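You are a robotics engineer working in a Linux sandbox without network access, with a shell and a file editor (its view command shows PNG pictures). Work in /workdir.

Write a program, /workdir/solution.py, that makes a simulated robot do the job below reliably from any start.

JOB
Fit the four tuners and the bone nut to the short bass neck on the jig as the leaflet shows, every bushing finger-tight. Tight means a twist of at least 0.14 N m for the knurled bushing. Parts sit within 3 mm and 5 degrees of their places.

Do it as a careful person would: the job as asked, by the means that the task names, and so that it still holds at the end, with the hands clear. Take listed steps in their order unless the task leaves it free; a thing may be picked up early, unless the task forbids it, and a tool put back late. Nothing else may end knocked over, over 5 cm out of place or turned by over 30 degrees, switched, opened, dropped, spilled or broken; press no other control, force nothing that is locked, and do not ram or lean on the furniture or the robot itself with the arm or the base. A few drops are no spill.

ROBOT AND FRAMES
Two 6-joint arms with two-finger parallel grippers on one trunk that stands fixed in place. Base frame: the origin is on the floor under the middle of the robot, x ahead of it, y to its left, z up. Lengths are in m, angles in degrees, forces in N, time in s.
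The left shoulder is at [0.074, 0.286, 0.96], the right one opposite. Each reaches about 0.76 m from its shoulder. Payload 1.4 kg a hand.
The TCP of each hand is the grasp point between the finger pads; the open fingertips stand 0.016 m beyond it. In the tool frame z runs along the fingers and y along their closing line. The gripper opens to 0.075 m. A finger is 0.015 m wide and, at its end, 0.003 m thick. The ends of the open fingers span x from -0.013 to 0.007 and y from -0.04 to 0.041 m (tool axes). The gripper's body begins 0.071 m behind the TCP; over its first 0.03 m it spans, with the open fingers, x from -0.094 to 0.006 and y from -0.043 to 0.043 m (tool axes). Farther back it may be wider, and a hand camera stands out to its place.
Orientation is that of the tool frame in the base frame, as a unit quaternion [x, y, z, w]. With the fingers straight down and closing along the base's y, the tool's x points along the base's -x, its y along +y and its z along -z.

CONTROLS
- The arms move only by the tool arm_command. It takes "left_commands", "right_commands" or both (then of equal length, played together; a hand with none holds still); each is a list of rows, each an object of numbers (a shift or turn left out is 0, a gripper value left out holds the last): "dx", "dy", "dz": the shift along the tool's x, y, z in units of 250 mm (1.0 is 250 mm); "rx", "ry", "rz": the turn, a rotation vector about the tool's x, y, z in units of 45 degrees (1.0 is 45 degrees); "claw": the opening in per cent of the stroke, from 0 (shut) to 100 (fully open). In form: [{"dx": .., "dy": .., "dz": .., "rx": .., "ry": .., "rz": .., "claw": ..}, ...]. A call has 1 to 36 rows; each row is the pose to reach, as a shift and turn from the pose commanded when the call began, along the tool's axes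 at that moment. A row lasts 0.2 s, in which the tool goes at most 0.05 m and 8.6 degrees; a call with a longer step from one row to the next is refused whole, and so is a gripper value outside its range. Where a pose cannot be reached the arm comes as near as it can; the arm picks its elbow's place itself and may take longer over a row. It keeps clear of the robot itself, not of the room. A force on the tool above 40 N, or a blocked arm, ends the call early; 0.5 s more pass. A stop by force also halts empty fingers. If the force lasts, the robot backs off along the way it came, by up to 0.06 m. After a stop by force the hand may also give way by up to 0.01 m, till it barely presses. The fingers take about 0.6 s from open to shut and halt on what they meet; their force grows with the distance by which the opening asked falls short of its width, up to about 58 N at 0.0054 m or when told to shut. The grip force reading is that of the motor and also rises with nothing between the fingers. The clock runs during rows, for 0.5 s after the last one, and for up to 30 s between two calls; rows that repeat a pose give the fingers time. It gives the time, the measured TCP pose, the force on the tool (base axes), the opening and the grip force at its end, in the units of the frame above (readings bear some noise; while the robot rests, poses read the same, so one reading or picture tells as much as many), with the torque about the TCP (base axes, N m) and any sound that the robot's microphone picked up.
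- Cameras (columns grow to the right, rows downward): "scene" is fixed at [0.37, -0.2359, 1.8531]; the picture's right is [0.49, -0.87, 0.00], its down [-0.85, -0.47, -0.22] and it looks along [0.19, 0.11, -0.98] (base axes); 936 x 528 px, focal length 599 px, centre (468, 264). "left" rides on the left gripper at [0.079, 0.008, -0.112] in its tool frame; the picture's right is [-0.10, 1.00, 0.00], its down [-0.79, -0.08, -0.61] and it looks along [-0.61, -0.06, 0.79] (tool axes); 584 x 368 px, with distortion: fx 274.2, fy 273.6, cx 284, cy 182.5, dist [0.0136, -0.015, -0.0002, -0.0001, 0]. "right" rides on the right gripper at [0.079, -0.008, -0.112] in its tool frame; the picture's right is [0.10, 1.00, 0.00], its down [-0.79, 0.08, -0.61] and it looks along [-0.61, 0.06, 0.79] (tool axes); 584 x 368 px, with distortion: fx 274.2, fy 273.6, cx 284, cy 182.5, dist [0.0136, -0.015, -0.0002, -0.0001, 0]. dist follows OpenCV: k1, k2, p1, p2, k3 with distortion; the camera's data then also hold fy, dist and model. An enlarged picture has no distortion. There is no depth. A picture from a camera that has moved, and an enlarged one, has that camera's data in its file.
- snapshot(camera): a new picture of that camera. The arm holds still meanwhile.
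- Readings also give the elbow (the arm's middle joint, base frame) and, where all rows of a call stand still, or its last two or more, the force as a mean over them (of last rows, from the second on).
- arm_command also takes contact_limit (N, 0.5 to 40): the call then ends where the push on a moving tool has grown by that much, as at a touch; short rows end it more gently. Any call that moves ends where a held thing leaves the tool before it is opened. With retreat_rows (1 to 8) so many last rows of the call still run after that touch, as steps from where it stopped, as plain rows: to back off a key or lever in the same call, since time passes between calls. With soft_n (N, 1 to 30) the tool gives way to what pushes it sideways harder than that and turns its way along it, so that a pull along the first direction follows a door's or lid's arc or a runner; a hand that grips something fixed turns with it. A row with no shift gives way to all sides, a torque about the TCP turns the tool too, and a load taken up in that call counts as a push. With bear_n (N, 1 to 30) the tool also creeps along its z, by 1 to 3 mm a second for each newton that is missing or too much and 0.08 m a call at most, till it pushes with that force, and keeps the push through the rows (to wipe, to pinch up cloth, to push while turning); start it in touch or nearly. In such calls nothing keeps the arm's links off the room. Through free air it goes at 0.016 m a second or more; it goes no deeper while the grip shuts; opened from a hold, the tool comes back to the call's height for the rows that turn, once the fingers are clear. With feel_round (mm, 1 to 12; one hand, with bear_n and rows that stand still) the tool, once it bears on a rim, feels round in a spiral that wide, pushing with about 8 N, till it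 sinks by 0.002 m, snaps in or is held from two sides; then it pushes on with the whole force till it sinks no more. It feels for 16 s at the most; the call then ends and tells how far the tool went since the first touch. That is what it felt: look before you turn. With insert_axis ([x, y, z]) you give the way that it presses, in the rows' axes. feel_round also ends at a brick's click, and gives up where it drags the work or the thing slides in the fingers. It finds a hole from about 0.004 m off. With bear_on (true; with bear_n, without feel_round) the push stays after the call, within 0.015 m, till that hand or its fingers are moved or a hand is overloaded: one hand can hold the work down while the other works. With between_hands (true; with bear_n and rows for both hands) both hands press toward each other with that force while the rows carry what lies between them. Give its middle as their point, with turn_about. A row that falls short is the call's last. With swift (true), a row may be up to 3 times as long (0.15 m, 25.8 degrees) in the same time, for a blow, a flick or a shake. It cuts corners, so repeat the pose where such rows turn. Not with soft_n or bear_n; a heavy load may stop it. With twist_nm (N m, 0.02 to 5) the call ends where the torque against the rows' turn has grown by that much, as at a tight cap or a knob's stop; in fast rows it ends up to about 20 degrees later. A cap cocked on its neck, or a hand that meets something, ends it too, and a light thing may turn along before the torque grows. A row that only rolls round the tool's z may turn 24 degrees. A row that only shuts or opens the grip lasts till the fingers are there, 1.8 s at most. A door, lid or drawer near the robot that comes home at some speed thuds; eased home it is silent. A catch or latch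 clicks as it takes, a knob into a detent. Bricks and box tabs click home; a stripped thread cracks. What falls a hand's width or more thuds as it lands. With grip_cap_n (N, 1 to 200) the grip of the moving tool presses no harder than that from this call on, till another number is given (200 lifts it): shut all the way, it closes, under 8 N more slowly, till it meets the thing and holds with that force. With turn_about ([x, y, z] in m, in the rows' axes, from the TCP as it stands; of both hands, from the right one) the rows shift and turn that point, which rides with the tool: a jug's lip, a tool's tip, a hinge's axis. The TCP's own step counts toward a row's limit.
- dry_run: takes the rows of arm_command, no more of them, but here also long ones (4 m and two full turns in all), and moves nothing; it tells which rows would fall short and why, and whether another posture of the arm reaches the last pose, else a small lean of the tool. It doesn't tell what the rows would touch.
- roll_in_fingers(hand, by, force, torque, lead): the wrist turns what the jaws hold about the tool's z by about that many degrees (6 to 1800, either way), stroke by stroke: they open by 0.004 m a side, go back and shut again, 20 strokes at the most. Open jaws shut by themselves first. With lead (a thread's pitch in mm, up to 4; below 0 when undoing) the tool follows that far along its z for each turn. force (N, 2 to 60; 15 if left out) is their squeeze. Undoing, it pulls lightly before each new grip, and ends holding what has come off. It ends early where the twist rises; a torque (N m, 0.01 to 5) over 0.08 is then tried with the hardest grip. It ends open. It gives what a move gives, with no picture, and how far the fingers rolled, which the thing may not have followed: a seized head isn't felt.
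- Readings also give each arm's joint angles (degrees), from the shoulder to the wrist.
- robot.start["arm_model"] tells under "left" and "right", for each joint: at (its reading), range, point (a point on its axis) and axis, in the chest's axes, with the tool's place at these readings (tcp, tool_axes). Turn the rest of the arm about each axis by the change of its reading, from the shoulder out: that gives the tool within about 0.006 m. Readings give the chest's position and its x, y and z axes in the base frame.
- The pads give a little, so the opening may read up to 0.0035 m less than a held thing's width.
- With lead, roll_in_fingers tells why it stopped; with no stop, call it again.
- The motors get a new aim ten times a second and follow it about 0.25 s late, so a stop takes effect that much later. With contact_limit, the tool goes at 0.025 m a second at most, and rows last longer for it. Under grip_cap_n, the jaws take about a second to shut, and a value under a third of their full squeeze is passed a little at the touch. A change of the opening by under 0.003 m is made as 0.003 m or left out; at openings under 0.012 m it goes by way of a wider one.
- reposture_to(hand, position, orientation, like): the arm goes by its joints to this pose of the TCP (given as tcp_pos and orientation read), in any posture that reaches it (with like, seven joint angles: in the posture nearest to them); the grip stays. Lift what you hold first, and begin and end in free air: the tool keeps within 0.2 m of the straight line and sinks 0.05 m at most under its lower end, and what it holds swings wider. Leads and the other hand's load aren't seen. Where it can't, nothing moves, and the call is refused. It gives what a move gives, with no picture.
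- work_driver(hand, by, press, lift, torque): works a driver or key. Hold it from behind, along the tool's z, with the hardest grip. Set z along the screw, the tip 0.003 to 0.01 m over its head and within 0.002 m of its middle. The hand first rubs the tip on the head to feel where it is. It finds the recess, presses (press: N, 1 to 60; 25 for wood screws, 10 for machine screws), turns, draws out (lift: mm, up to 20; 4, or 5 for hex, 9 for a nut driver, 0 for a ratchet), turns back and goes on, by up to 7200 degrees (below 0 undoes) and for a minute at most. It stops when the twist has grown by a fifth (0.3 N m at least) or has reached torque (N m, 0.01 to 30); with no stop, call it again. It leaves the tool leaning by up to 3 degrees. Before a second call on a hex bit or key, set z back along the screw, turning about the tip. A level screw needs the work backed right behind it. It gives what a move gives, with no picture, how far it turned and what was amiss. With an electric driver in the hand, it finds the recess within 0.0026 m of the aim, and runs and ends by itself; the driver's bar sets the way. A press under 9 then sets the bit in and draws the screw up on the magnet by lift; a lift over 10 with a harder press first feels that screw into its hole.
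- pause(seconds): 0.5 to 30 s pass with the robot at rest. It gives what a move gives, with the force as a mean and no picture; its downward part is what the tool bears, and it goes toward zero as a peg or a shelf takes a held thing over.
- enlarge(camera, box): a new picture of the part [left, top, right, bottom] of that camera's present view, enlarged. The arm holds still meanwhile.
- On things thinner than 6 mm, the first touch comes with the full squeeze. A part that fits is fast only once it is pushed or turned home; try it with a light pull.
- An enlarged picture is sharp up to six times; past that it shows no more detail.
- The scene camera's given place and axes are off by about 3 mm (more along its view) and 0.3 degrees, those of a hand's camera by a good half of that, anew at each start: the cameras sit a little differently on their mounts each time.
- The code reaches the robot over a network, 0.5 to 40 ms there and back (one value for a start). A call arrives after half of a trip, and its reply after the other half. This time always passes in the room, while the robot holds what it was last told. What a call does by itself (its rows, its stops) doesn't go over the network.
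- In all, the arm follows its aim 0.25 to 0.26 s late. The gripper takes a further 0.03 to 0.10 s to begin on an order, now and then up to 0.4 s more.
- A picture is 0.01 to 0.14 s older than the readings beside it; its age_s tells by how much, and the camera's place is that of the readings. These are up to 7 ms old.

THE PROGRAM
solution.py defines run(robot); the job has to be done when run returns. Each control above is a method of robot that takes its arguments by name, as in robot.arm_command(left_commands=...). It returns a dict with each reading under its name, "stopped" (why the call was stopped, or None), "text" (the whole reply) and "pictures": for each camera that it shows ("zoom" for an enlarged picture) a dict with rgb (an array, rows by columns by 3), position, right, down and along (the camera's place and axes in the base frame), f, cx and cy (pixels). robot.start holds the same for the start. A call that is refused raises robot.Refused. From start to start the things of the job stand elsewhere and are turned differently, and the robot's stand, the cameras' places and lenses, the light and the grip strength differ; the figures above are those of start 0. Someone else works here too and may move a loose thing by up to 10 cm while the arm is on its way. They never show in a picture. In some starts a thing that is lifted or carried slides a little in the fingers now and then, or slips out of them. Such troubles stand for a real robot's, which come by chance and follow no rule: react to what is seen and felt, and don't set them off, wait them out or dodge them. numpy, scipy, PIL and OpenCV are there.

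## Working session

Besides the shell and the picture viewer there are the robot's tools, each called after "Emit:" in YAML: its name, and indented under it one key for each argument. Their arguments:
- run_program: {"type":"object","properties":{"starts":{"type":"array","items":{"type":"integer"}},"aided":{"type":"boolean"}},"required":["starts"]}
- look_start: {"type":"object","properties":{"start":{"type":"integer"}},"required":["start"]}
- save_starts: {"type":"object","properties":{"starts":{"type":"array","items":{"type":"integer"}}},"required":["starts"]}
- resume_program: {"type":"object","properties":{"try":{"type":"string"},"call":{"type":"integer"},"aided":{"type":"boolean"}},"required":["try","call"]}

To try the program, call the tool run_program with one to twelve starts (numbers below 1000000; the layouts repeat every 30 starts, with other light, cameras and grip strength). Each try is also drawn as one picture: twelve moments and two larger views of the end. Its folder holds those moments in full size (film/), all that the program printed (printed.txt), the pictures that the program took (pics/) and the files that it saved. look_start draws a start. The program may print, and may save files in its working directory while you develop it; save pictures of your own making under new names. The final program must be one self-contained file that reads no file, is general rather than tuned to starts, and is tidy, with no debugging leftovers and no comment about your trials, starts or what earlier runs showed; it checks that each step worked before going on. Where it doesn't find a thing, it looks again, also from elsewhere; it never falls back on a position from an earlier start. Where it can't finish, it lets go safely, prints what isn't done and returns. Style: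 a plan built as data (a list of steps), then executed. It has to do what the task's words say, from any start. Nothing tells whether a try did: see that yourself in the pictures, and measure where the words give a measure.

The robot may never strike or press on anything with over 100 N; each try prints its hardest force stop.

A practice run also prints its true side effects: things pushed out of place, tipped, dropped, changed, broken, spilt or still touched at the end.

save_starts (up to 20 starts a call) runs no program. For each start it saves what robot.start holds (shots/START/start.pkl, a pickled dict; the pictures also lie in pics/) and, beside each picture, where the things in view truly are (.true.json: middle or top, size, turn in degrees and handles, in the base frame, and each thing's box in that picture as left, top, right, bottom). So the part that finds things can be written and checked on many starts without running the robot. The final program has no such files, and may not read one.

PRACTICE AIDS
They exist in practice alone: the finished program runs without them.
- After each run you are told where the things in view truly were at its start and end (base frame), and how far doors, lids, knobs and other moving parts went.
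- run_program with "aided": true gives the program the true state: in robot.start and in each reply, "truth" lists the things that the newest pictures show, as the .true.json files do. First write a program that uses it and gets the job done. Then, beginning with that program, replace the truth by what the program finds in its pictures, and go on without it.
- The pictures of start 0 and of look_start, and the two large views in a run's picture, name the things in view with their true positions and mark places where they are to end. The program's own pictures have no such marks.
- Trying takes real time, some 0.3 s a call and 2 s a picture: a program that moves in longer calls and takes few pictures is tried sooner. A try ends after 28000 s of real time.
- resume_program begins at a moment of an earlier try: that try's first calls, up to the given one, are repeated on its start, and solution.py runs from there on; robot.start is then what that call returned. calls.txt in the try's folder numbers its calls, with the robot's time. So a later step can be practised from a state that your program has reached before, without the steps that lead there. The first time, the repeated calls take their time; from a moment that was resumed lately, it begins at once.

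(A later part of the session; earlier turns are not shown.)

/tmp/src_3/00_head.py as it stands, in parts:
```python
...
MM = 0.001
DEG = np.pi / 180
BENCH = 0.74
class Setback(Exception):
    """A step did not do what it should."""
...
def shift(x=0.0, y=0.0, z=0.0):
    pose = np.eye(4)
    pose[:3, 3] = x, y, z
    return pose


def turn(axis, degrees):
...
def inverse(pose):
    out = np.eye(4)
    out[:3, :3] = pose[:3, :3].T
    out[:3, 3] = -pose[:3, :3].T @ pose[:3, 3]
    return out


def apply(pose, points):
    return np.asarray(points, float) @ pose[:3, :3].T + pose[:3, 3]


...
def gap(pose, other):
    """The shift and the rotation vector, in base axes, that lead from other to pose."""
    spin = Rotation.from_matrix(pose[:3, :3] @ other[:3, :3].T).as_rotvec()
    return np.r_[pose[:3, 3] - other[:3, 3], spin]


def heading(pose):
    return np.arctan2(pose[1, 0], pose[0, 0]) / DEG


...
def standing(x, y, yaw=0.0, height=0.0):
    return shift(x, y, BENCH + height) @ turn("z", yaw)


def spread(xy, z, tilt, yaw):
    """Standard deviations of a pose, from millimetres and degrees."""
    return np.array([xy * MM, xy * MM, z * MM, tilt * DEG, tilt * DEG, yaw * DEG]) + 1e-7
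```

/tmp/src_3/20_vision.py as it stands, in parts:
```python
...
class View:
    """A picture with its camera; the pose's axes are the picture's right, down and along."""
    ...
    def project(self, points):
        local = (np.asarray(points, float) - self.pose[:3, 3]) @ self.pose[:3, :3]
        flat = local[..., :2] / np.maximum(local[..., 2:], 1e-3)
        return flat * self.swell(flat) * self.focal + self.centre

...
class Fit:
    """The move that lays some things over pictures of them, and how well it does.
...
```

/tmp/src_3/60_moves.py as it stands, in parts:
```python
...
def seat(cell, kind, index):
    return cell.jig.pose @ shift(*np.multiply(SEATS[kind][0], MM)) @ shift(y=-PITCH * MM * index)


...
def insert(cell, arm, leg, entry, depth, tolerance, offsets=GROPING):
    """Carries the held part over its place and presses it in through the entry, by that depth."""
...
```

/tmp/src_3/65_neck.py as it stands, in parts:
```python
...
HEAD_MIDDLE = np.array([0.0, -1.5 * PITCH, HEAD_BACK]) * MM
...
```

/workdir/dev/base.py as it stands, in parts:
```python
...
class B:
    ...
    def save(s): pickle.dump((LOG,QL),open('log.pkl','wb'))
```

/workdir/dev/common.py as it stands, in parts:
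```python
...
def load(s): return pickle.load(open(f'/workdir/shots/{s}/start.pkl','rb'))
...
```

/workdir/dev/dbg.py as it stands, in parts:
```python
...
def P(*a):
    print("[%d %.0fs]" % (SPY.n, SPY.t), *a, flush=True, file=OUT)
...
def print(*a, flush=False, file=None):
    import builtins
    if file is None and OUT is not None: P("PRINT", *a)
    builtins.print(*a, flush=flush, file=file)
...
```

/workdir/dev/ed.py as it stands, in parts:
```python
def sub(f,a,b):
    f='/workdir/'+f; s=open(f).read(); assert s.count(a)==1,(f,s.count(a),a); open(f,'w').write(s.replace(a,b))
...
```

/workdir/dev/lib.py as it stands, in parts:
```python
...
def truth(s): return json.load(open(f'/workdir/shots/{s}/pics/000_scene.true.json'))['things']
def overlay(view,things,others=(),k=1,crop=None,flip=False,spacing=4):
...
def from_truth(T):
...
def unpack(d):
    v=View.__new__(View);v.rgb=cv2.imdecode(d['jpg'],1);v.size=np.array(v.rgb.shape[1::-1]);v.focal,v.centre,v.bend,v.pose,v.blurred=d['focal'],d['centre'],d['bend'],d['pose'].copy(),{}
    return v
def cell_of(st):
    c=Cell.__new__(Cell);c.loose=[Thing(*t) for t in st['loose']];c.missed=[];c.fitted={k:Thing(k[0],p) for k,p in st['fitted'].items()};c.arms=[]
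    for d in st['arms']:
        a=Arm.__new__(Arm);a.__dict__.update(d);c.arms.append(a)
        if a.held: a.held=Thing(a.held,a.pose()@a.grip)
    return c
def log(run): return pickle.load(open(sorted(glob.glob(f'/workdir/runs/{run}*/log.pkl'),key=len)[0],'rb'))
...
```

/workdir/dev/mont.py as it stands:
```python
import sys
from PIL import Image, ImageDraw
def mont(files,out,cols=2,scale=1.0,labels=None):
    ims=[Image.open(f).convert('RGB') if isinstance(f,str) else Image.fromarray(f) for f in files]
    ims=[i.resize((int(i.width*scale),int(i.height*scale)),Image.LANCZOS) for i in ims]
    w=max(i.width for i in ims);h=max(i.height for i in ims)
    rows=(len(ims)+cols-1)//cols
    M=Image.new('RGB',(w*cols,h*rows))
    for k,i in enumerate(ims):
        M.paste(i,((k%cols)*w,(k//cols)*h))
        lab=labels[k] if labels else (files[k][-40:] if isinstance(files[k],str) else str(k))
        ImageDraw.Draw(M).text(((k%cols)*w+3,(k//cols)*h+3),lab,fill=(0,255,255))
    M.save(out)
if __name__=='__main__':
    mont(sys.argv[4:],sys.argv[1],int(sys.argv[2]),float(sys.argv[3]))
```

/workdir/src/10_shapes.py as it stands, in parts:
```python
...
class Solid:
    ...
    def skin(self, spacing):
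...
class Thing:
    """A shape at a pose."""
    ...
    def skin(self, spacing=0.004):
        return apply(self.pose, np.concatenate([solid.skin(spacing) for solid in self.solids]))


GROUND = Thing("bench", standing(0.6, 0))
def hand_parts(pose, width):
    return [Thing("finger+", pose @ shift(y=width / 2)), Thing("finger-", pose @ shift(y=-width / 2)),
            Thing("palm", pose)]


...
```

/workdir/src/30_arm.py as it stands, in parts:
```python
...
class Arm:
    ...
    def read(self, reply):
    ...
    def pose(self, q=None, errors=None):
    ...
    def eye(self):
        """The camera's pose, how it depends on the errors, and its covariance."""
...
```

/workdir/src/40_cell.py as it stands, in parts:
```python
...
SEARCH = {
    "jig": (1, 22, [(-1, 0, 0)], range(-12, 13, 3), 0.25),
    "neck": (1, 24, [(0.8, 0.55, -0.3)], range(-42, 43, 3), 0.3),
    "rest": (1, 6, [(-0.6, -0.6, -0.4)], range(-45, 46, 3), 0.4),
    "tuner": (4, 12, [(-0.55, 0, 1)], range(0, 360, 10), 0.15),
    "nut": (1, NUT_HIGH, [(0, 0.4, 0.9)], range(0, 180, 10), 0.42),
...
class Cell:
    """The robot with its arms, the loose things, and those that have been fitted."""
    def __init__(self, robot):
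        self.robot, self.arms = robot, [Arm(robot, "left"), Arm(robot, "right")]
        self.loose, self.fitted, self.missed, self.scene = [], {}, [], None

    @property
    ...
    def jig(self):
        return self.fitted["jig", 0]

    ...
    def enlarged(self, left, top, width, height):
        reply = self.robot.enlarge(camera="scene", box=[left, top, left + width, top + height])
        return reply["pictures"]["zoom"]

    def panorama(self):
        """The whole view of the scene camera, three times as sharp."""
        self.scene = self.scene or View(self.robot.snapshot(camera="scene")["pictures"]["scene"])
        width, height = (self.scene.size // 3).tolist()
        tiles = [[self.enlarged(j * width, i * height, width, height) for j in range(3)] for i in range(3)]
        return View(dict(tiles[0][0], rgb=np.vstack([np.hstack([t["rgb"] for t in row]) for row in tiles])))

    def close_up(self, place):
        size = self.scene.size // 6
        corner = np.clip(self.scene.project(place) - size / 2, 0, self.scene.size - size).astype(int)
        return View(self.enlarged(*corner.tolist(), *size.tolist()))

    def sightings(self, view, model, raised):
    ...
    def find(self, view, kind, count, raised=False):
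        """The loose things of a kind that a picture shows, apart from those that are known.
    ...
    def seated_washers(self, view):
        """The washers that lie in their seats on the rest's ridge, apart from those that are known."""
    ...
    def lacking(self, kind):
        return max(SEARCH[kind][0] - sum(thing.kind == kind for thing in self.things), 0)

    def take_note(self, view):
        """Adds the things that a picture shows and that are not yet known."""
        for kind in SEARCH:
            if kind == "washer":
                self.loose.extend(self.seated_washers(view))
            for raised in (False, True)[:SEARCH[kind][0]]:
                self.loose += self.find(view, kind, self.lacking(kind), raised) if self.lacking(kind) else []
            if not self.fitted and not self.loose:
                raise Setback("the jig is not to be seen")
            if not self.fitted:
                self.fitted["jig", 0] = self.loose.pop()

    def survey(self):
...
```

View /tmp/a.png

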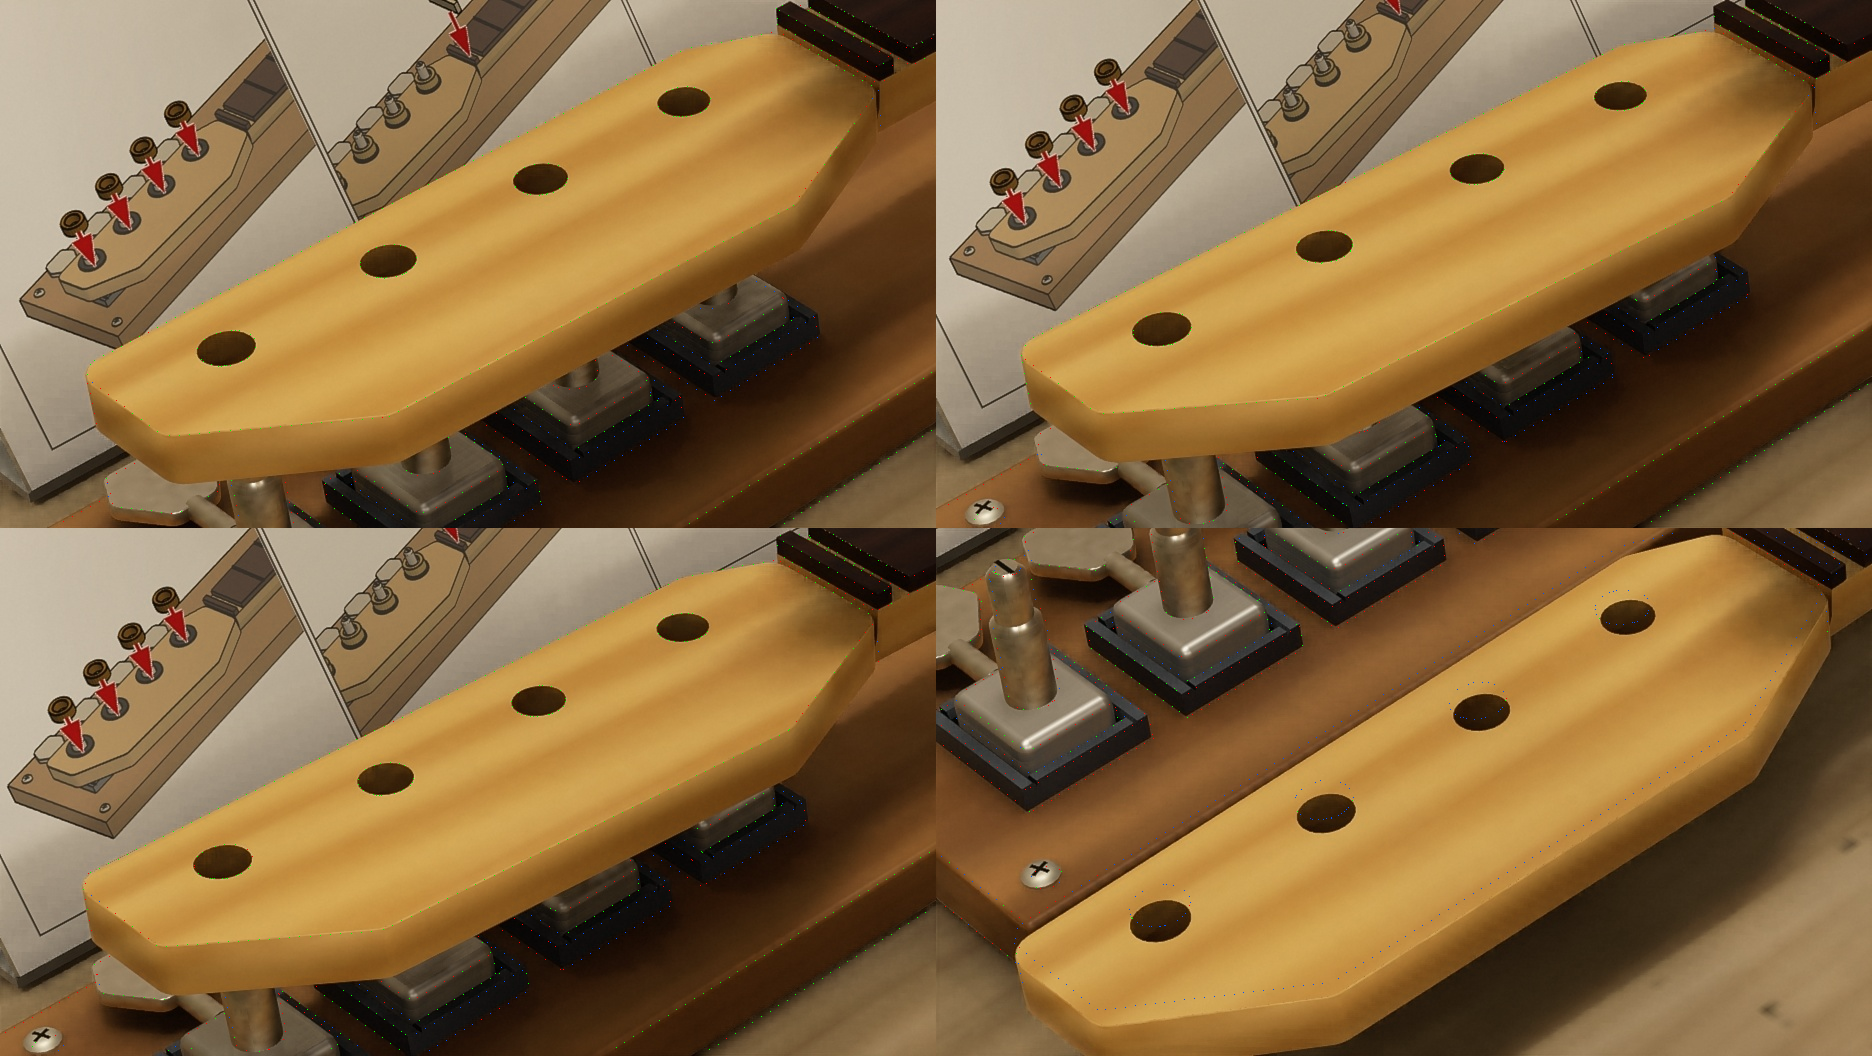

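```bash
cd /workdir/dev; cat > t104.py <<'E'
from lib import *
def six(g): return np.r_[g[:3] / MM, g[3:] / DEG]
for s in sys.argv[1:]:
    L=log(s); txt=open(glob.glob(f'/workdir/runs/{s}*/log.txt')[0]).read().split('\n')
    pan=[e for e in L if e['tag']=='panorama'][0]; st=[e for e in L if e['tag']=='step'][1]
    c=cell_of(st['state']); v=unpack(pan['view']); eye=v.pose[:3,3]
    first=[e for e in L if e['tag']=='look'][0]; c=cell_of(first['state'])
    piv=apply(c.jig.pose,(0,-0.07,0.03)); ray=(piv-eye)/np.linalg.norm(piv-eye)
    print(s,'ray',ray)
    for name,T in (('jig',[c.jig]),('neck',[t for t in c.things if t.kind=='neck']),('rest',[t for t in c.things if t.kind=='rest'])):
        f=Fit([v],T,[t for t in c.things if t not in T]+[GROUND],piv,spread(20,20,0.3,1),(3,2,1.5,1.5))
        sd=np.sqrt(np.diag(np.linalg.inv(f.information+np.diag(spread(20,20,0.3,1)**-2))))
        print('  ',name,six(gap(f.move@shift(*piv),shift(*piv))),'q%.2f'%f.quality,'sd',six(sd))
    presses={int(l[1:].split()[0])+2 for l in txt if ' press ' in l and 'None' not in l}
    for i,e in enumerate(L):
        if e['tag']!='zoom' or e['n'] not in presses: continue
        c=cell_of(e.get('after',e['state'])); a=[a for a in c.arms if a.held]
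        if not a or a[0].held.kind!='neck': continue
        a=a[0]; z=unpack(e['view']); h=unpack(L[i-1]['view']); h.pose=a.pose()@a.mount
        oth=c.things+hand_parts(a.pose(),a.width)+[GROUND]; hm=a.held.pose@shift(*HEAD_MIDDLE); goal=seat(c,'neck',0)@shift(*HEAD_MIDDLE)
        print(e['n'],'now ',six(gap(hm,goal)))
        for name,V in(('zoom',[z]),('hand',[h])):
            f=Fit(V,[a.held],oth,hm[:3,3],spread(10,10,1,1),(3,2,1.5,1.5)); sd=np.sqrt(np.diag(np.linalg.inv(f.information+np.diag(spread(10,10,1,1)**-2))))
            print('   ',name,six(gap(f.move@hm,goal)),'q%.2f'%f.quality,f.count,six(sd))
        f=Fit([z],list(c.fitted.values()),[a.held,GROUND],piv,spread(10,10,0.2,0.2),(3,2,1.5,1.5)); sd=np.sqrt(np.diag(np.linalg.inv(f.information+np.diag(spread(10,10,.2,.2)**-2))))
        print('    base',six(gap(f.move@shift(*piv),shift(*piv))),'q%.2f'%f.quality,f.count,six(sd))
E
python t104.py 042_start44 042_start18 042_start46 042_start76 042_start97
```

```text
042_start44 ray [ 0.67 -0.42 -0.61]
   jig [-6.67  4.09  6.79 -0.03 -0.08 -0.06] q0.76 sd [1.44 0.87 1.37 0.1  0.16 0.11]
   neck [-5.11  4.2   5.52 -0.17 -0.03 -0.12] q0.88 sd [1.43 1.24 1.47 0.13 0.22 0.12]
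   rest [-2.75  2.87  3.89 -0.12  0.01 -0.07] q0.92 sd [2.77 3.71 3.82 0.23 0.28 0.2 ]
188 now  [ 0.08  1.24 37.83  1.84 -1.39 -0.07]
    zoom [-4.24  3.95 41.34  2.27 -1.14  0.49] q0.90 847 [1.75 1.12 1.42 0.19 0.14 0.27]
    hand [-2.37  0.13 38.06  2.55 -1.34  0.91] q0.86 165 [0.58 1.13 0.99 0.32 0.98 0.19]
    base [-5.42  3.24  5.26 -0.02 -0.02 -0.02] q0.48 484 [1.5  0.92 1.41 0.14 0.16 0.15]
204 now  [-1.28 -0.14 37.5   2.62 -1.1  -0.09]
    zoom [-4.29  3.57 42.58  3.29 -1.25  0.16] q0.89 845 [1.75 1.12 1.42 0.19 0.14 0.27]
    hand [-3.08  0.58 39.58  3.6  -1.09  0.69] q0.89 161 [0.55 1.18 0.9  0.3  0.98 0.19]
    base [-5.34  3.2   5.19 -0.03 -0.02 -0.01] q0.48 471 [1.56 0.95 1.46 0.14 0.16 0.15]
216 now  [ 0.15  1.21 37.18  1.36 -1.39 -0.24]
    zoom [-4.1   3.88 40.63  1.78 -1.13  0.33] q0.90 848 [1.73 1.1  1.41 0.19 0.15 0.27]
    hand [-2.41  0.47 37.58  2.11 -1.35  0.78] q0.85 163 [0.55 1.25 0.99 0.33 0.97 0.19]
    base [-5.4   3.23  5.24 -0.02 -0.02 -0.01] q0.48 470 [1.53 0.94 1.43 0.14 0.16 0.15]
226 now  [-1.25  0.88 38.38  1.84 -1.3  -0.06]
    zoom [-5.35  3.47 41.71  2.26 -1.07  0.51] q0.90 857 [1.72 1.1  1.39 0.19 0.14 0.26]
    hand [-3.79 -0.47 38.44  2.48 -1.26  0.93] q0.86 160 [0.55 1.27 0.99 0.34 0.98 0.2 ]
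    base [-5.36  3.23  5.21 -0.02 -0.02 -0.02] q0.48 459 [1.51 0.93 1.42 0.14 0.17 0.15]
276 now  [-0.11  0.43 36.29  1.54 -1.29 -0.4 ]
    zoom [-4.27  3.09 39.67  1.89 -1.02  0.05] q0.90 851 [1.75 1.12 1.42 0.19 0.14 0.27]
    hand [-2.36  0.76 36.48  2.11 -1.25  0.5 ] q0.88 162 [0.59 1.23 1.02 0.33 0.98 0.2 ]
    base [-5.46  3.31  5.3  -0.02 -0.02 -0.01] q0.48 461 [1.55 0.95 1.46 0.14 0.16 0.15]
286 now  [-0.19  0.23 35.93  1.34 -1.47 -0.26]
    zoom [-4.49  2.98 39.42  1.73 -1.19  0.24] q0.90 857 [1.78 1.14 1.45 0.2  0.15 0.27]
    hand [-2.58  0.27 35.97  1.91 -1.41  0.7 ] q0.87 164 [0.59 1.2  0.95 0.3  0.98 0.2 ]
    base [-5.3   3.2   5.15 -0.01 -0.02 -0.01] q0.47 436 [1.62 0.98 1.52 0.14 0.17 0.16]
296 now  [ 0.78  0.51 33.51  1.84 -1.44 -0.58]
    zoom [-3.7   3.34 37.16  2.26 -1.16 -0.03] q0.90 859 [1.76 1.12 1.44 0.19 0.14 0.26]
    hand [-1.64  0.33 33.32  2.37 -1.39  0.39] q0.85 159 [0.59 1.23 1.09 0.36 0.98 0.2 ]
    base [-4.54  2.88  4.44 -0.01 -0.04 -0.02] q0.46 450 [1.78 1.04 1.69 0.15 0.16 0.15]
305 now  [ 0.29  0.76 33.71  2.22 -2.09 -0.45]
    zoom [-3.9   3.43 37.13  2.58 -1.83 -0.02] q0.90 857 [1.74 1.12 1.43 0.19 0.14 0.26]
    hand [-2.15  1.39 33.45  2.76 -2.08  0.54] q0.85 159 [0.56 1.22 1.02 0.34 0.98 0.19]
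    base [-4.59  2.98  4.47 -0.01 -0.04 -0.03] q0.46 444 [1.81 1.04 1.71 0.15 0.16 0.15]
396 now  [-1.12  0.79 37.18  1.1  -1.56  0.06]
    zoom [-5.53  3.68 40.76  1.39 -1.25  0.39] q0.90 858 [1.75 1.12 1.42 0.2  0.15 0.26]
    hand [-3.02  1.43 37.16  1.55 -1.51  0.83] q0.85 162 [0.59 1.22 1.01 0.33 0.98 0.2 ]
    base [-5.42  3.27  5.27 -0.02 -0.02 -0.01] q0.46 439 [1.55 0.94 1.46 0.14 0.17 0.15]
408 now  [ 0.16  1.04 35.61  1.15 -1.86 -0.28]
    zoom [-4.1   3.8  39.08  1.48 -1.57  0.12] q0.90 859 [1.73 1.11 1.42 0.2  0.15 0.27]
    hand [-1.99  1.7  35.37  1.67 -1.82  0.59] q0.85 159 [0.58 1.22 1.06 0.35 0.98 0.19]
    base [-5.09  3.13  4.95 -0.02 -0.03 -0.01] q0.46 446 [1.65 0.99 1.55 0.14 0.17 0.15]
417 now  [-0.02  0.31 34.84  0.64 -2.51 -0.06]
    zoom [-4.58  3.23 38.55  1.06 -2.21  0.45] q0.90 868 [1.73 1.11 1.41 0.19 0.15 0.26]
    hand [-2.17  0.34 34.58  1.19 -2.46  0.81] q0.84 163 [0.6  1.22 1.05 0.34 0.98 0.2 ]
    base [-5.04  3.07  4.91 -0.01 -0.03 -0.01] q0.44 403 [1.75 1.05 1.64 0.15 0.17 0.16]
428 now  [-1.46  0.16 36.99  0.92 -2.38 -0.25]
    zoom [-5.63  2.82 40.38  1.29 -2.1   0.2 ] q0.90 851 [1.77 1.14 1.44 0.2  0.15 0.27]
    hand [-4.    1.17 37.    1.54 -2.35  0.79] q0.85 163 [0.58 1.17 1.03 0.34 0.98 0.2 ]
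    base [-5.44  3.3   5.29 -0.03 -0.02 -0.01] q0.47 440 [1.58 0.96 1.49 0.14 0.16 0.16]
042_start18 ray [ 0.3   0.43 -0.85]
   jig [ 2.14  3.26 -6.45 -0.01  0.06 -0.05] q0.84 sd [0.49 0.68 1.39 0.21 0.24 0.08]
   neck [ 1.33  2.03 -5.41 -0.04  0.07 -0.03] q0.94 sd [0.33 0.52 1.23 0.23 0.29 0.06]
   rest [-0.19 -0.27  1.47 -0.04 -0.01 -0.  ] q0.89 sd [0.89 0.83 3.84 0.3  0.3  0.13]
181 now  [-1.98  0.13 34.17  1.88 -9.17  0.02]
    zoom [-0.32  2.88 29.42  2.06 -9.18  0.06] q0.73 428 [1.19 1.76 3.11 0.44 0.78 0.2 ]
    hand [-2.03  0.31 34.8   2.11 -9.15  0.01] q0.82 263 [0.61 0.5  0.95 0.31 0.63 0.23]
    base [  3.54   5.76 -10.98  -0.01   0.02  -0.02] q0.48 359 [1.12 1.65 2.95 0.18 0.19 0.12]
193 now  [-2.1   0.44 33.92  1.97 -9.59  0.5 ]
    zoom [-0.31  3.61 28.47  2.19 -9.55  0.46] q0.74 429 [1.18 1.75 3.08 0.44 0.78 0.2 ]
    hand [-1.68  0.48 34.62  2.27 -9.65  0.32] q0.82 271 [0.61 0.47 0.9  0.3  0.58 0.23]
    base [  3.51   5.7  -10.91  -0.01   0.02  -0.02] q0.48 361 [1.14 1.68 2.99 0.19 0.19 0.12]
203 now  [ -1.98  -0.11  33.76   1.49 -10.04   0.27]
    zoom [-0.52  2.58 29.    1.83 -9.9   0.14] q0.72 425 [1.18 1.77 3.11 0.45 0.78 0.21]
    hand [-1.68  0.31 34.94  1.85 -9.92  0.1 ] q0.81 268 [0.6  0.5  0.99 0.34 0.61 0.24]
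    base [  3.59   5.74 -11.11  -0.01   0.02  -0.01] q0.50 360 [1.09 1.62 2.86 0.18 0.19 0.11]
213 now  [ -1.85   0.61  32.4    2.44 -10.01   0.34]
    zoom [ 0.07  4.09 26.55  2.54 -9.97  0.22] q0.75 424 [1.17 1.74 3.06 0.44 0.79 0.2 ]
    hand [-1.26  0.58 32.96  2.68 -9.97  0.07] q0.80 270 [0.57 0.45 0.88 0.3  0.61 0.23]
    base [  3.46   5.62 -10.79  -0.01   0.02  -0.02] q0.52 362 [1.08 1.58 2.86 0.18 0.19 0.11]
042_start46 ray [ 0.57 -0.44 -0.7 ]
   jig [-3.3   2.45  4.15  0.03  0.01  0.02] q0.86 sd [1.84 1.38 2.34 0.14 0.18 0.12]
   neck [-1.83  1.76  2.6  -0.1   0.06 -0.07] q0.97 sd [1.98 2.03 2.81 0.19 0.25 0.13]
   rest [-0.76  1.18  1.5  -0.07  0.01 -0.04] q0.98 sd [2.74 4.16 5.18 0.26 0.29 0.18]
194 now  [-0.66 -0.09 34.63  0.8   0.69  0.16]
    zoom [-3.24  1.94 37.57  1.05  0.87  0.43] q0.94 760 [2.2  1.73 2.53 0.26 0.21 0.24]
    hand [-1.62 -0.34 33.31  0.75  0.74  0.39] q0.71 237 [1.23 0.63 3.12 0.68 0.94 0.27]
    base [-2.84  1.95  3.08 -0.02 -0.01  0.03] q0.62 473 [1.67 1.21 2.16 0.15 0.16 0.13]
205 now  [-0.96 -0.31 32.8   1.62  1.14 -0.4 ]
    zoom [-3.43  1.64 35.62  1.83  1.33 -0.21] q0.94 763 [2.21 1.74 2.54 0.26 0.21 0.24]
    hand [-2.23 -0.27 31.7   1.55  1.14 -0.1 ] q0.72 236 [1.21 0.55 3.09 0.67 0.94 0.26]
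    base [-2.91  2.02  3.16 -0.02 -0.01  0.04] q0.62 475 [1.71 1.21 2.19 0.15 0.16 0.13]
042_start76 ray [ 0.59 -0.49 -0.64]
   jig [ 5.37 -4.45 -6.29  0.17  0.07  0.11] q0.82 sd [1.46 1.17 1.64 0.12 0.17 0.11]
   neck [ 5.4  -7.06 -7.53  0.04  0.03 -0.03] q0.94 sd [1.28 1.53 1.69 0.14 0.24 0.11]
   rest [ 3.01 -9.97 -7.14  0.04  0.01  0.02] q0.80 sd [2.62 4.84 4.76 0.25 0.29 0.23]
230 now  [-3.51  1.49 25.14  1.85  2.06  0.12]
    zoom [ 2.09 -3.09 19.57  1.44  1.59 -0.14] q0.92 693 [1.85 1.59 1.86 0.24 0.18 0.27]
    hand [-3.05  4.28 25.66  1.66  2.03 -0.21] q0.72 233 [1.29 0.57 2.59 0.58 0.92 0.27]
    base [ 4.91 -4.04 -6.13 -0.02  0.05  0.02] q0.48 254 [2.27 1.61 2.59 0.16 0.18 0.15]
042_start97 ray [ 0.21  0.78 -0.59]
   jig [-0.8  -3.54  2.63  0.07 -0.19  0.01] q0.71 sd [0.33 1.22 0.99 0.11 0.24 0.04]
   neck [-0.85 -5.63  4.41  0.23 -0.02  0.04] q0.90 sd [0.3  1.6  1.33 0.15 0.28 0.04]
   rest [-0.03 -7.75 12.08  0.01  0.01  0.  ] q0.94 sd [0.53 2.22 3.47 0.27 0.29 0.09]
203 now  [-0.58  0.63 35.11  1.24 -1.32  0.16]
    zoom [-0.59  0.49 35.24  1.27 -1.38  0.15] q0.93 95 [1.7  7.71 5.41 0.44 0.95 0.27]
    hand [-0.57  2.06 34.48  1.09 -1.33  0.17] q0.71 166 [0.75 3.86 2.05 0.55 1.   0.21]
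    base [-0.13 -0.4  -0.18  0.    0.01  0.  ] q0.32 358 [1.3  6.63 4.64 0.19 0.19 0.13]
216 now  [-2.61  1.19 28.26  1.32 -0.75  0.1 ]
    zoom [-2.6   1.09 28.36  1.36 -0.82  0.08] q0.93 98 [1.68 7.69 5.45 0.43 0.94 0.28]
    hand [-2.58  2.82 28.04  1.27 -0.76  0.09] q0.68 167 [0.76 3.44 2.08 0.57 1.   0.22]
    base [-0.14 -0.37 -0.17 -0.    0.01  0.01] q0.28 375 [1.21 6.12 4.29 0.19 0.19 0.13]
```

```bash
cd /workdir; grep -B22 -A14 "left the tool" runs/042_start44/log.txt | cut -c1-200 | grep -v "look l" | head -50; echo; grep -B16 -A16 "left the tool" runs/042_start76/log.txt | cut -c1-200| grep -v "look l" | head -40
```

```text
[305 398s]  refit neck [-0.4 -0.4  2.6  0.5 -0.1  0. ] q 0.78 n 1018 at [ 1.1  1.  60.3]
[305 398s]   head [ 0.3  0.8 33.7  2.2 -2.1 -0.5] w 45.0 F [-4.9, 1.5, -2.6] lag [-0.   0.4 -1.2 -1.9 -0.5  0.6]
[306 401s] PRINT the neck over the posts: the neck does not go over the posts
[308 404s]  refit neck [-0.4 -0.6 -7.9 -1.5 -0.   0. ] q 0.51 n 167 at [-109.1   31.1    8.4]
[312 409s]  settle [ 7.9 -2.6  6.6  0.4 -1.7  0.2] -> [ 1.  -1.2 -0.   0.4  0.2 -0.1] 4 steps 
[313 411s]  press [ -5.    1.8 -15.    0.5   1.7   0.2] of 15.0 F [-1.9, -0.2, -2.7] part [558.3 392.3   2.2]
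[315 414s]  fingers 60.7 -> 60.8  0 N
[319 423s] ABOVE neck False q 0.32 n 343
[328 423s] SURVEY [('bushing', 4), ('washer', 4), ('neck', 1), ('rest', 1), ('nut', 1)]
[328 423s] LEG neck left y -300 cant 22 lean -35 roll 2 width 43.6 cost 1.6 cpu 2.4
[330 439s]  refit neck [ 0. -0.  0. -0. -0. -0.] q 0.75 n 203 at [-107.4   32.8   -0. ]
[332 442s]  settle [ 2.8  1.2  1.8 -0.3 -0.8  0. ] -> [-0.7  0.6  0.  -0.5 -0.  -0.2] 1 steps 
[336 446s]  settle [ 2.5  0.2 -2.1 -0.2 -0.3  0.1] -> [ 0.3 -0.9  0.3 -0.7  0.3 -0.3] 2 steps 
[337 448s]  fingers 0.0 -> 45.0  58 N
[340 450s]  refit neck [0. 0. 0. 0. 0. 0.] q 0.18 n 895 at [-102.9   32.2   28.3]
[340 450s] PRINT the neck over the posts: the neck is not seen in the fingers
[342 452s]  refit neck [-2.3 -0.6 -5.9 -1.  -0.7  0. ] q 0.67 n 165 at [-107.4   32.9   17.6]
[347 458s]   ! stopped in row 1 (left hand): the held thing left the tool; the commanded pose is now the measured one []
[347 458s]   HALT time_s: 457.6 | left_tcp_pos: [0.56, 0.0927, 0.7938] | left_orientation: [0.698, 0.626, -0.038, 0.346] | left_ft_force: [-0.5, 0.9, 0.0] | left_moment: [-0.01, 0.03, -0.01] | left_gr
[347 458s] PRINT the neck over the posts: the left arm was stopped: stopped in row 1 (left hand): the held thing left the tool; the commanded pose is now the measured one
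[349 460s]  fingers 16.2 -> 16.1  0 N
[354 471s] ABOVE neck False q 0.32 n 343
[363 471s] SURVEY [('bushing', 4), ('washer', 4), ('neck', 1), ('rest', 1), ('nut', 1)]
[363 471s] LEG neck left y -300 cant 22 lean -35 roll 2 width 43.6 cost 1.6 cpu 2.1
[365 486s]  refit neck [-0.  0. -0. -0.  0. -0.] q 0.68 n 200 at [-95.7  30.8  -0. ]
[367 489s]  settle [ 4.1  2.1  3.5 -0.2 -0.5  0.1] -> [-0.8  0.5  1.1  0.2  0.6  0.2] 1 steps 
[373 495s]  settle [ 2.2 -1.6 -0.8 -0.  -0.3 -0.2] -> [ 0.7 -0.2 -0.6  0.6  0.8 -0.1] 4 steps 
[374 497s]  fingers 0.0 -> 45.0  58 N
[377 500s]  refit neck [-1.1 -0.2 -3.  -0.6 -0.8 -0.5] q 0.73 n 976 at [-95.   31.1  22.5]
[377 500s]   head [-93.7  30.6  -0.6  -0.7  -1.2   1.4] w 45.0 F [-0.6, 0.5, -3.3] lag [-0.  -0.5 -0.5 -2.  -0.6 -0.3]

[154 263s] ABOVE tuner True q 0.71 n 262
[154 263s] AUDIT tuner 1 there OK
[155 263s]  accept tuner [-0.9  0.7 -0.   0.   0.   0.9] True
[155 263s] ABOVE tuner True q 0.72 n 239
[155 263s] AUDIT tuner 2 there OK
[156 263s]  accept tuner [-1.4  1.  -0.   0.   0.   0.3] True
[156 263s] ABOVE tuner True q 0.68 n 239
[156 263s] AUDIT tuner 3 there OK
[156 263s] STEP the neck over the posts
[156 263s] LEG neck left y -300 cant 12 lean 5 roll 0 width 43.8 cost 0.3 cpu 1.2
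[158 272s]  refit neck [-0.1 -0.4 -0.  -0.   0.  -0. ] q 0.74 n 259 at [-104.7    9.7   -0. ]
[159 275s]  settle [ 1.3 -1.1  1.8 -0.1 -0.6 -0.1]
[162 278s]  settle [ 0.9  0.2 -3.   0.1  0.  -0.1] -> [ 0.3 -0.2 -0.6  0.1  0.1 -0.1] 1 steps 
[163 280s]  fingers 0.0 -> 44.3  51 N
[164 282s]   ! stopped in row 7 (left hand): the held thing left the tool; the commanded pose is now the measured one []
[164 282s]   HALT time_s: 281.6 | left_tcp_pos: [0.5, 0.1687, 0.815] | left_orientation: [-0.693, 0.709, -0.085, 0.104] | left_ft_force: [-0.5, 0.2, 0.7] | left_moment: [0.03, -0.05, 0.01] | left_grip
[164 282s] PRINT the neck over the posts: the left arm was stopped: stopped in row 7 (left hand): the held thing left the tool; the commanded pose is now the measured one
[166 284s]  fingers 12.0 -> 12.0  0 N
[171 295s] ABOVE neck False q 0.31 n 366
[195 336s] look r [ 0.8  0.3 -1.6  0.1  0.   0. ] q 0.82 n 290 cpu 0.3 el 105/101 c 11
[197 340s] look r [-0.4 -0.9  1.   0.1 -0.  -0.1] q 0.75 n 799 cpu 0.4 el 71/65 c 11
[197 340s] SURVEY [('bushing', 4), ('washer', 4), ('neck', 1), ('rest', 1), ('nut', 1)]
[197 340s] LEG neck left y -300 cant 12 lean 5 roll 0 width 43.8 cost 0.3 cpu 1.1
[200 354s]  refit neck [ 0.2  0.1 -0.   0.   0.  -0. ] q 0.69 n 260 at [-99.9  10.4  -0. ]
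[201 356s]  settle [ 0.9 -1.3  0.  -0.  -0.5  0.1]
```

```bash
cd /workdir; cat dev/t96.py; ls shots | tr '\n' ' '; ls runs | tr '\n' ' '
```

```text
from lib import *
import sys
_ex=Cell.examine; _si=Cell.sightings; REC=[]; SC={}
def examine(self,view,thing):
    r=_ex(self,view,thing); REC.append((thing.kind.split()[0],r[0].quality,r[1],(r[0].quality-0.45)*r[0].count,SC[tuple(np.round(thing.place,5))])); return r
def sightings(self,*a):
    for poses in _si(self,*a):
        for p,s in poses: SC[tuple(np.round(p[:3,3],5))]=s
        yield poses
Cell.examine=examine; Cell.sightings=sightings
for d in sorted(sum((glob.glob('/workdir/runs/%s*/log.pkl'%a) for a in sys.argv[2:]),[]))[int(sys.argv[1])::2]:
    s=int(d.split('start')[1].split('/')[0])
    L=pickle.load(open(d,'rb')); P=[x for x in L if x['tag']=='panorama']
    if not P or P[0]['state']['fitted']: continue
    e=P[0]; T=from_truth(truth(s%30)); REC.clear(); t0=time.time()
    v=unpack(e['view']); c=cell_of(e['state']); c.take_note(v)
    out=[]; off=np.median([t.place-min([o for o in T if o.kind==t.kind],key=lambda o:np.linalg.norm(o.place-t.place)).place for t in c.loose],0)
    for t in c.loose:
        o=min([o for o in T if o.kind==t.kind],key=lambda o:np.linalg.norm(o.place-t.place))
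        g=gap(t.pose,o.pose); yaw=wrap(g[5]/DEG,PERIOD.get(t.kind,360 if t.kind in('neck','rest') else 1e-3))
        if np.linalg.norm(g[:3]-off)>0.008 or abs(yaw)>4: out.append('BAD %s %s %.0f'%(t.kind,np.round((g[:3]-off)/MM),yaw))
    T.append(Thing('jig',shift(*-off)@c.jig.pose))
    for k in ('jig','neck','rest','tuner','nut','bushing'):
        good={};bad=[0]; rev=[0]; ev={}
        for kind,q,p,evi,sc in REC:
            if kind!=k: continue
            o=min([o for o in T if o.kind==k],key=lambda o:np.linalg.norm(o.place+off-p[:3,3])); dd=np.linalg.norm(o.place+off-p[:3,3])
            if dd<0.009 and (k=='bushing' or abs(wrap(heading(p)-heading(o.pose),PERIOD.get(k,360)))<10): good[id(o)]=max(good.get(id(o),0),q*sc); ev[id(o)]=max(ev.get(id(o),0),evi)
            elif dd>0.02 and q>0.5: bad.append(q*sc)
        if k=='tuner':
            for o in T:
                if o.kind==k: rev.append(max([evi for kind,q,p,evi,_ in REC if kind==k and np.linalg.norm(o.place+off-p[:3,3])<0.02 and abs(wrap(heading(p)-heading(o.pose)))>10]+[0])-ev.get(id(o),0))
        out.append('%s %.2f/%.2f'%(k[:3],min(good.values()) if good else 0,max(bad))+(' m %.0f'%-max(rev[1:]) if k=='tuner' else ''))
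    print(d.split('/')[3],{k:c.lacking(k) for k in SEARCH if c.lacking(k)},' | '.join(out),flush=True)
0 1 10 100 101 102 103 104 105 106 107 108 109 11 12 120 121 122 123 124 125 126 127 128 129 13 130 131 132 133 134 135 136 137 138 139 14 15 16 17 18 19 2 3 30 31 32 33 34 35 36 37 38 39 4 40 41 42 43 44 45 46 47 48 49 5 6 60 61 62 63 64 65 66 67 68 69 7 70 71 72 73 74 75 76 77 78 79 8 9 90 91 92 93 94 95 96 97 98 99 001_start0 003_start0 004_start9 005_start14 006_start14 007_start14 007_start3 007_start9 008_start14 008_start3 008_start9 009_start0 009_start1 009_start10 009_start11 009_start14 009_start2 009_start3 009_start4 009_start5 009_start6 009_start7 009_start8 010_start0 010_start1 011_start1 012_start0 012_start1 013_start1 014_start1 015_start0 016_start1 017_start1 018_start1 019_start1 020_start1 021_start1 022_start1 023_start1 024_start0 024_start2 024_start3 024_start9 025_start3 026_start0 026_start10 026_start11 026_start4 026_start5 026_start6 026_start7 026_start8 027_start4 028_start4 029_start11 029_start4 030_start4 030_start5 031_start11 031_start4 031_start5 032_start0 032_start1 032_start12 032_start13 032_start14 032_start6 032_start7 032_start8 033_start1 034_start1 034_start10 034_start11 034_start12 034_start4 034_start5 034_start7 034_start8 035_start15 035_start16 035_start2 035_start3 035_start5 035_start9 036_start30 036_start33 036_start34 036_start35 036_start39 036_start40 036_start41 036_start46 041_start135 041_start32 041_start44 041_start46 041_start74 041_start75 041_start76 041_start97 042_start135 042_start17 042_start18 042_start19 042_start32 042_start44 042_start46 042_start75 042_start76 042_start97 
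```

```bash
cd /workdir; rm -rf /tmp/src_4; cp -r src /tmp/src_4; cat dev/ed.py; python - <<'E'
import sys; sys.path.insert(0,'dev')
from ed import *
f='src/40_cell.py'
sub(f,'''        self.loose, self.fitted, self.missed, self.scene = [], {}, [], None
''','''        self.loose, self.fitted, self.missed = [], {}, []
        self.scene, self.scene_error = None, np.eye(4)
''')
sub(f,'''        return reply["pictures"]["zoom"]
''','''        view = View(reply["pictures"]["zoom"])
        view.pose = self.scene_error @ view.pose
        return view
''')
sub(f,'''        return View(dict(tiles[0][0], rgb=np.vstack([np.hstack([t["rgb"] for t in row]) for row in tiles])))
''','''        view = tiles[0][0]
        view.rgb, view.size = np.vstack([np.hstack([tile.rgb for tile in row]) for row in tiles]), 3 * view.size
        return view
''')
sub(f,'''        return View(self.enlarged(*corner.tolist(), *size.tolist()))
''','''        return self.enlarged(*corner.tolist(), *size.tolist())
''')
sub(f,'''    def take_note(self, view):
        """Adds the things that a picture shows and that are not yet known."""
        for kind in SEARCH:
            if kind == "washer":
                self.loose.extend(self.seated_washers(view))
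            for raised in (False, True)[:SEARCH[kind][0]]:
                self.loose += self.find(view, kind, self.lacking(kind), raised) if self.lacking(kind) else []
            if not self.fitted and not self.loose:
                raise Setback("the jig is not to be seen")
            if not self.fitted:
                self.fitted["jig", 0] = self.loose.pop()
''','''    def find_jig(self, view):
        """Finds the jig; how large and how tilted it appears tells where the scene camera truly is."""
        for jig in self.find(view, "jig", 1):
            seen = Fit([view], [jig], [GROUND], jig.place, spread(10, 10, 0.3, 1), (3, 2, 1.5, 1.5)).move @ jig.pose
            place = seen[:3, 3] + view.pose[:3, 2] * (BENCH - seen[2, 3]) / view.pose[2, 2]
            self.fitted["jig", 0] = Thing("jig", standing(*place[:2], heading(seen)))
            self.scene_error = self.jig.pose @ inverse(seen)
            view.pose = self.scene_error @ view.pose
            return
        raise Setback("the jig is not to be seen")

    def take_note(self, view):
        """Adds the things that a picture shows and that are not yet known."""
        if not self.fitted:
            self.find_jig(view)
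        for kind in SEARCH:
            if kind == "washer":
                self.loose.extend(self.seated_washers(view))
            for raised in (False, True)[:SEARCH[kind][0]]:
                self.loose += self.find(view, kind, self.lacking(kind), raised) if self.lacking(kind) else []
''')
E
cat > dev/t105.py <<'E'
from lib import *
def old(self,view): self.fitted['jig',0]=self.find(view,'jig',1)[0]
new=Cell.find_jig
for d in sorted(sum((glob.glob('/workdir/runs/%s*/log.pkl'%a) for a in sys.argv[2:]),[]))[int(sys.argv[1])::2]:
    s=int(d.split('start')[1].split('/')[0])
    L=pickle.load(open(d,'rb')); P=[x for x in L if x['tag']=='panorama']
    if not P or P[0]['state']['fitted']: continue
    e=P[0]; T=from_truth(truth(s%30)); out=[]
    for fn in (old,new):
        Cell.find_jig=fn
        v=unpack(e['view']); c=cell_of(e['state']); c.take_note(v)
        A=np.array([t.place[:2] for t in c.loose]); B=np.array([min([o for o in T if o.kind==t.kind],key=lambda o:np.linalg.norm(o.place-t.place)).place[:2] for t in c.loose])
        a,b=A-A.mean(0),B-B.mean(0); th=np.arctan2((a[:,0]*b[:,1]-a[:,1]*b[:,0]).sum(),(a*b).sum()); R=turn('z',th/DEG)[:2,:2]
        r=np.linalg.norm(a@R.T-b,axis=1)/MM
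        out.append('off %s rms %.2f max %.2f scale %.2f%% jig %s %.2f'%(np.round((A-B).mean(0)/MM),np.sqrt((r**2).mean()),r.max(),100*(np.sqrt((a**2).sum()/(b**2).sum())-1),np.round((c.jig.place[:2]-(A-B).mean(0))/MM,1),heading(c.jig.pose)+th/DEG))
    print(d.split('/')[3],len(c.loose),' | '.join(out),flush=True)
E
cd dev; (python t105.py 0 042 035 > /tmp/o0 &  python t105.py 1 042 035 > /tmp/o1; wait); cat /tmp/o0 /tmp/o1
```

```text
def sub(f,a,b):
    f='/workdir/'+f; s=open(f).read(); assert s.count(a)==1,(f,s.count(a),a); open(f,'w').write(s.replace(a,b))
def between(f,a,b,new):
    f='/workdir/'+f; s=open(f).read(); i=s.index(a); j=s.index(b,i) if b else len(s); open(f,'w').write(s[:i]+new+s[j:])
035_start15 15 off [-4. -7.] rms 1.63 max 2.46 scale 0.52% jig [711.1 416.4] 0.03 | off [-5. -6.] rms 0.75 max 2.09 scale -0.06% jig [710.4 414.9] -0.01
035_start2 15 off [-1.  0.] rms 0.42 max 0.75 scale 0.02% jig [662.  363.9] 0.03 | off [-1.  0.] rms 0.48 max 0.97 scale -0.09% jig [662.2 363.7] 0.00
035_start5 15 off [-0. -1.] rms 1.28 max 2.72 scale -0.42% jig [659.9 413.5] 0.03 | off [-0. -0.] rms 0.74 max 2.08 scale -0.06% jig [660.9 414.6] -0.03
042_start135 15 off [-3.  1.] rms 1.13 max 2.10 scale 0.25% jig [710.  414.4] -0.00 | off [-3.  2.] rms 0.79 max 2.01 scale -0.02% jig [709.4 415. ] 0.03
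042_start18 15 off [ 1. -3.] rms 1.61 max 3.31 scale -0.58% jig [710.3 312.4] 0.09 | off [ 1. -3.] rms 0.60 max 1.30 scale -0.05% jig [711.4 314.2] 0.05
042_start32 15 off [-0. -7.] rms 2.17 max 3.75 scale -0.77% jig [659.5 363. ] 0.05 | off [-1. -8.] rms 0.73 max 1.45 scale -0.19% jig [660.7 364.9] 0.02
042_start46 15 off [5. 0.] rms 1.00 max 1.88 scale 0.18% jig [611.2 465.4] -0.05 | off [5. 0.] rms 0.95 max 2.19 scale -0.17% jig [610.3 464.5] -0.06
042_start76 15 off [-1.  9.] rms 4.75 max 6.99 scale -1.61% jig [609.1 459.9] -0.05 | off [-2.  7.] rms 1.22 max 2.49 scale -0.30% jig [610.2 464.1] -0.02
035_start16 15 off [-4.  5.] rms 1.17 max 2.51 scale -0.32% jig [611.3 463.8] -0.06 | off [-4.  5.] rms 0.87 max 2.30 scale -0.14% jig [611.4 464.2] -0.06
035_start3 15 off [ 3. -6.] rms 0.52 max 1.33 scale -0.01% jig [609.4 415.5] 0.06 | off [ 3. -6.] rms 0.55 max 1.46 scale -0.13% jig [609.4 415.1] 0.05
035_start9 15 off [ 3. -6.] rms 0.64 max 1.43 scale -0.06% jig [710.5 264.9] 0.02 | off [ 3. -6.] rms 0.74 max 1.73 scale -0.23% jig [710.8 264.6] -0.03
042_start17 15 off [1. 4.] rms 0.86 max 2.35 scale 0.18% jig [711.1 366.3] -0.04 | off [1. 5.] rms 0.98 max 2.40 scale 0.28% jig [711.1 366.3] -0.02
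042_start19 15 off [5. 4.] rms 0.59 max 1.09 scale -0.11% jig [660.  365.7] -0.06 | off [5. 3.] rms 0.61 max 1.11 scale -0.13% jig [659.8 365.6] -0.05
042_start44 15 off [ 5. -6.] rms 2.30 max 3.78 scale 0.81% jig [659.8 368.1] 0.23 | off [ 7. -6.] rms 0.98 max 2.03 scale -0.19% jig [658.2 365.3] 0.15
042_start75 15 off [-1.  1.] rms 1.05 max 2.96 scale -0.09% jig [706.1 416.6] 0.08 | off [-0.  0.] rms 1.11 max 2.91 scale 0.06% jig [706.  417.4] 0.09
042_start97 15 off [4. 1.] rms 1.83 max 4.19 scale 0.74% jig [609.9 370. ] 0.03 | off [4. 2.] rms 1.06 max 2.17 scale 0.29% jig [609.2 368.2] 0.06
```

```bash
cd /workdir/dev; cat > t106.py <<'E'
from lib import *
ims=[]
for s in (75,97):
    L=log('042_start%d'%s); e=[x for x in L if x['tag']=='panorama'][0]; T=from_truth(truth(s%30))
    v=unpack(e['view']); c=cell_of(e['state']); c.take_note(v); print(v.pose, c.jig.place, gap(c.scene_error@shift(*c.jig.place),shift(*c.jig.place))/np.repeat([MM,DEG],3))
    for t in c.loose: print(t.kind,t.place, (t.place-min([o for o in T if o.kind==t.kind],key=lambda o:np.linalg.norm(o.place-t.place)).place)/MM)
    p=v.project(c.jig.skin()); a,b=p.min(0).astype(int)-20,p.max(0).astype(int)+20
    Image.fromarray(overlay(v,c.things,[GROUND],2,(*a.clip(0),*b))).save('/tmp/a%d.png'%s)
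E
python t106.py
```

```text
[[-0.67 -0.45  0.59 -0.02]
 [-0.74  0.41 -0.54  0.73]
 [ 0.   -0.8  -0.61  1.45]
 [ 0.    0.    0.    1.  ]] [0.71 0.42 0.74] [-0.92  0.85  0.96  0.02  0.18  0.  ]
neck [0.61 0.51 0.74] [-5.95  0.74 -0.  ]
rest [0.5  0.14 0.74] [-0.44  0.55  0.  ]
tuner [0.5  0.52 0.74] [-3.54  0.72  0.  ]
tuner [0.48 0.25 0.74] [-0.34  0.19 -0.  ]
tuner [0.44 0.45 0.74] [-1.13  0.52 -0.  ]
tuner [0.46 0.38 0.74] [-1.45  0.17 -0.  ]
nut [ 0.56 -0.11  0.74] [ 1.41  0.03 -0.  ]
bushing [ 0.55 -0.16  0.74] [1.35 1.31 0.  ]
bushing [ 0.46 -0.23  0.74] [ 1.44 -1.15  0.  ]
bushing [ 0.47 -0.17  0.74] [ 1.26 -0.75  0.  ]
bushing [ 0.54 -0.26  0.74] [1.55 0.35 0.  ]
washer [0.5  0.14 0.76] [-0.19  0.59  0.  ]
washer [0.49 0.09 0.76] [0.5  0.55 0.  ]
washer [0.49 0.04 0.76] [ 0.28 -0.44  0.  ]
washer [ 0.49 -0.01  0.76] [ 0.86 -0.46  0.  ]
[[ 1.   -0.07  0.06  0.37]
 [-0.09 -0.72  0.69 -0.59]
 [-0.   -0.69 -0.72  1.46]
 [ 0.    0.    0.    1.  ]] [0.61 0.37 0.74] [ 0.21  2.54 -2.68 -0.07  0.2  -0.  ]
neck [0.51 0.39 0.74] [3.58 1.5  0.  ]
rest [0.39 0.09 0.74] [3.56 1.63 0.  ]
tuner [0.37 0.18 0.74] [ 3.95  2.76 -0.  ]
tuner [0.35 0.37 0.74] [ 1.97  4.1  -0.  ]
tuner [0.4  0.47 0.74] [ 1.86  4.53 -0.  ]
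tuner [0.37 0.25 0.74] [ 3.3   2.97 -0.  ]
nut [0.42 0.06 0.74] [ 4.13  3.2  -0.  ]
bushing [ 0.41 -0.19  0.74] [5.24 2.03 0.  ]
bushing [ 0.48 -0.27  0.74] [6.25 2.16 0.  ]
bushing [ 0.52 -0.22  0.74] [5.72 2.03 0.  ]
bushing [ 0.33 -0.01  0.74] [4.41 1.47 0.  ]
washer [0.39 0.09 0.76] [3.74 2.03 0.  ]
washer [0.39 0.04 0.76] [4.07 1.95 0.  ]
washer [ 0.39 -0.    0.76] [4.32 1.85 0.  ]
washer [ 0.39 -0.05  0.76] [4.63 1.76 0.  ]
```

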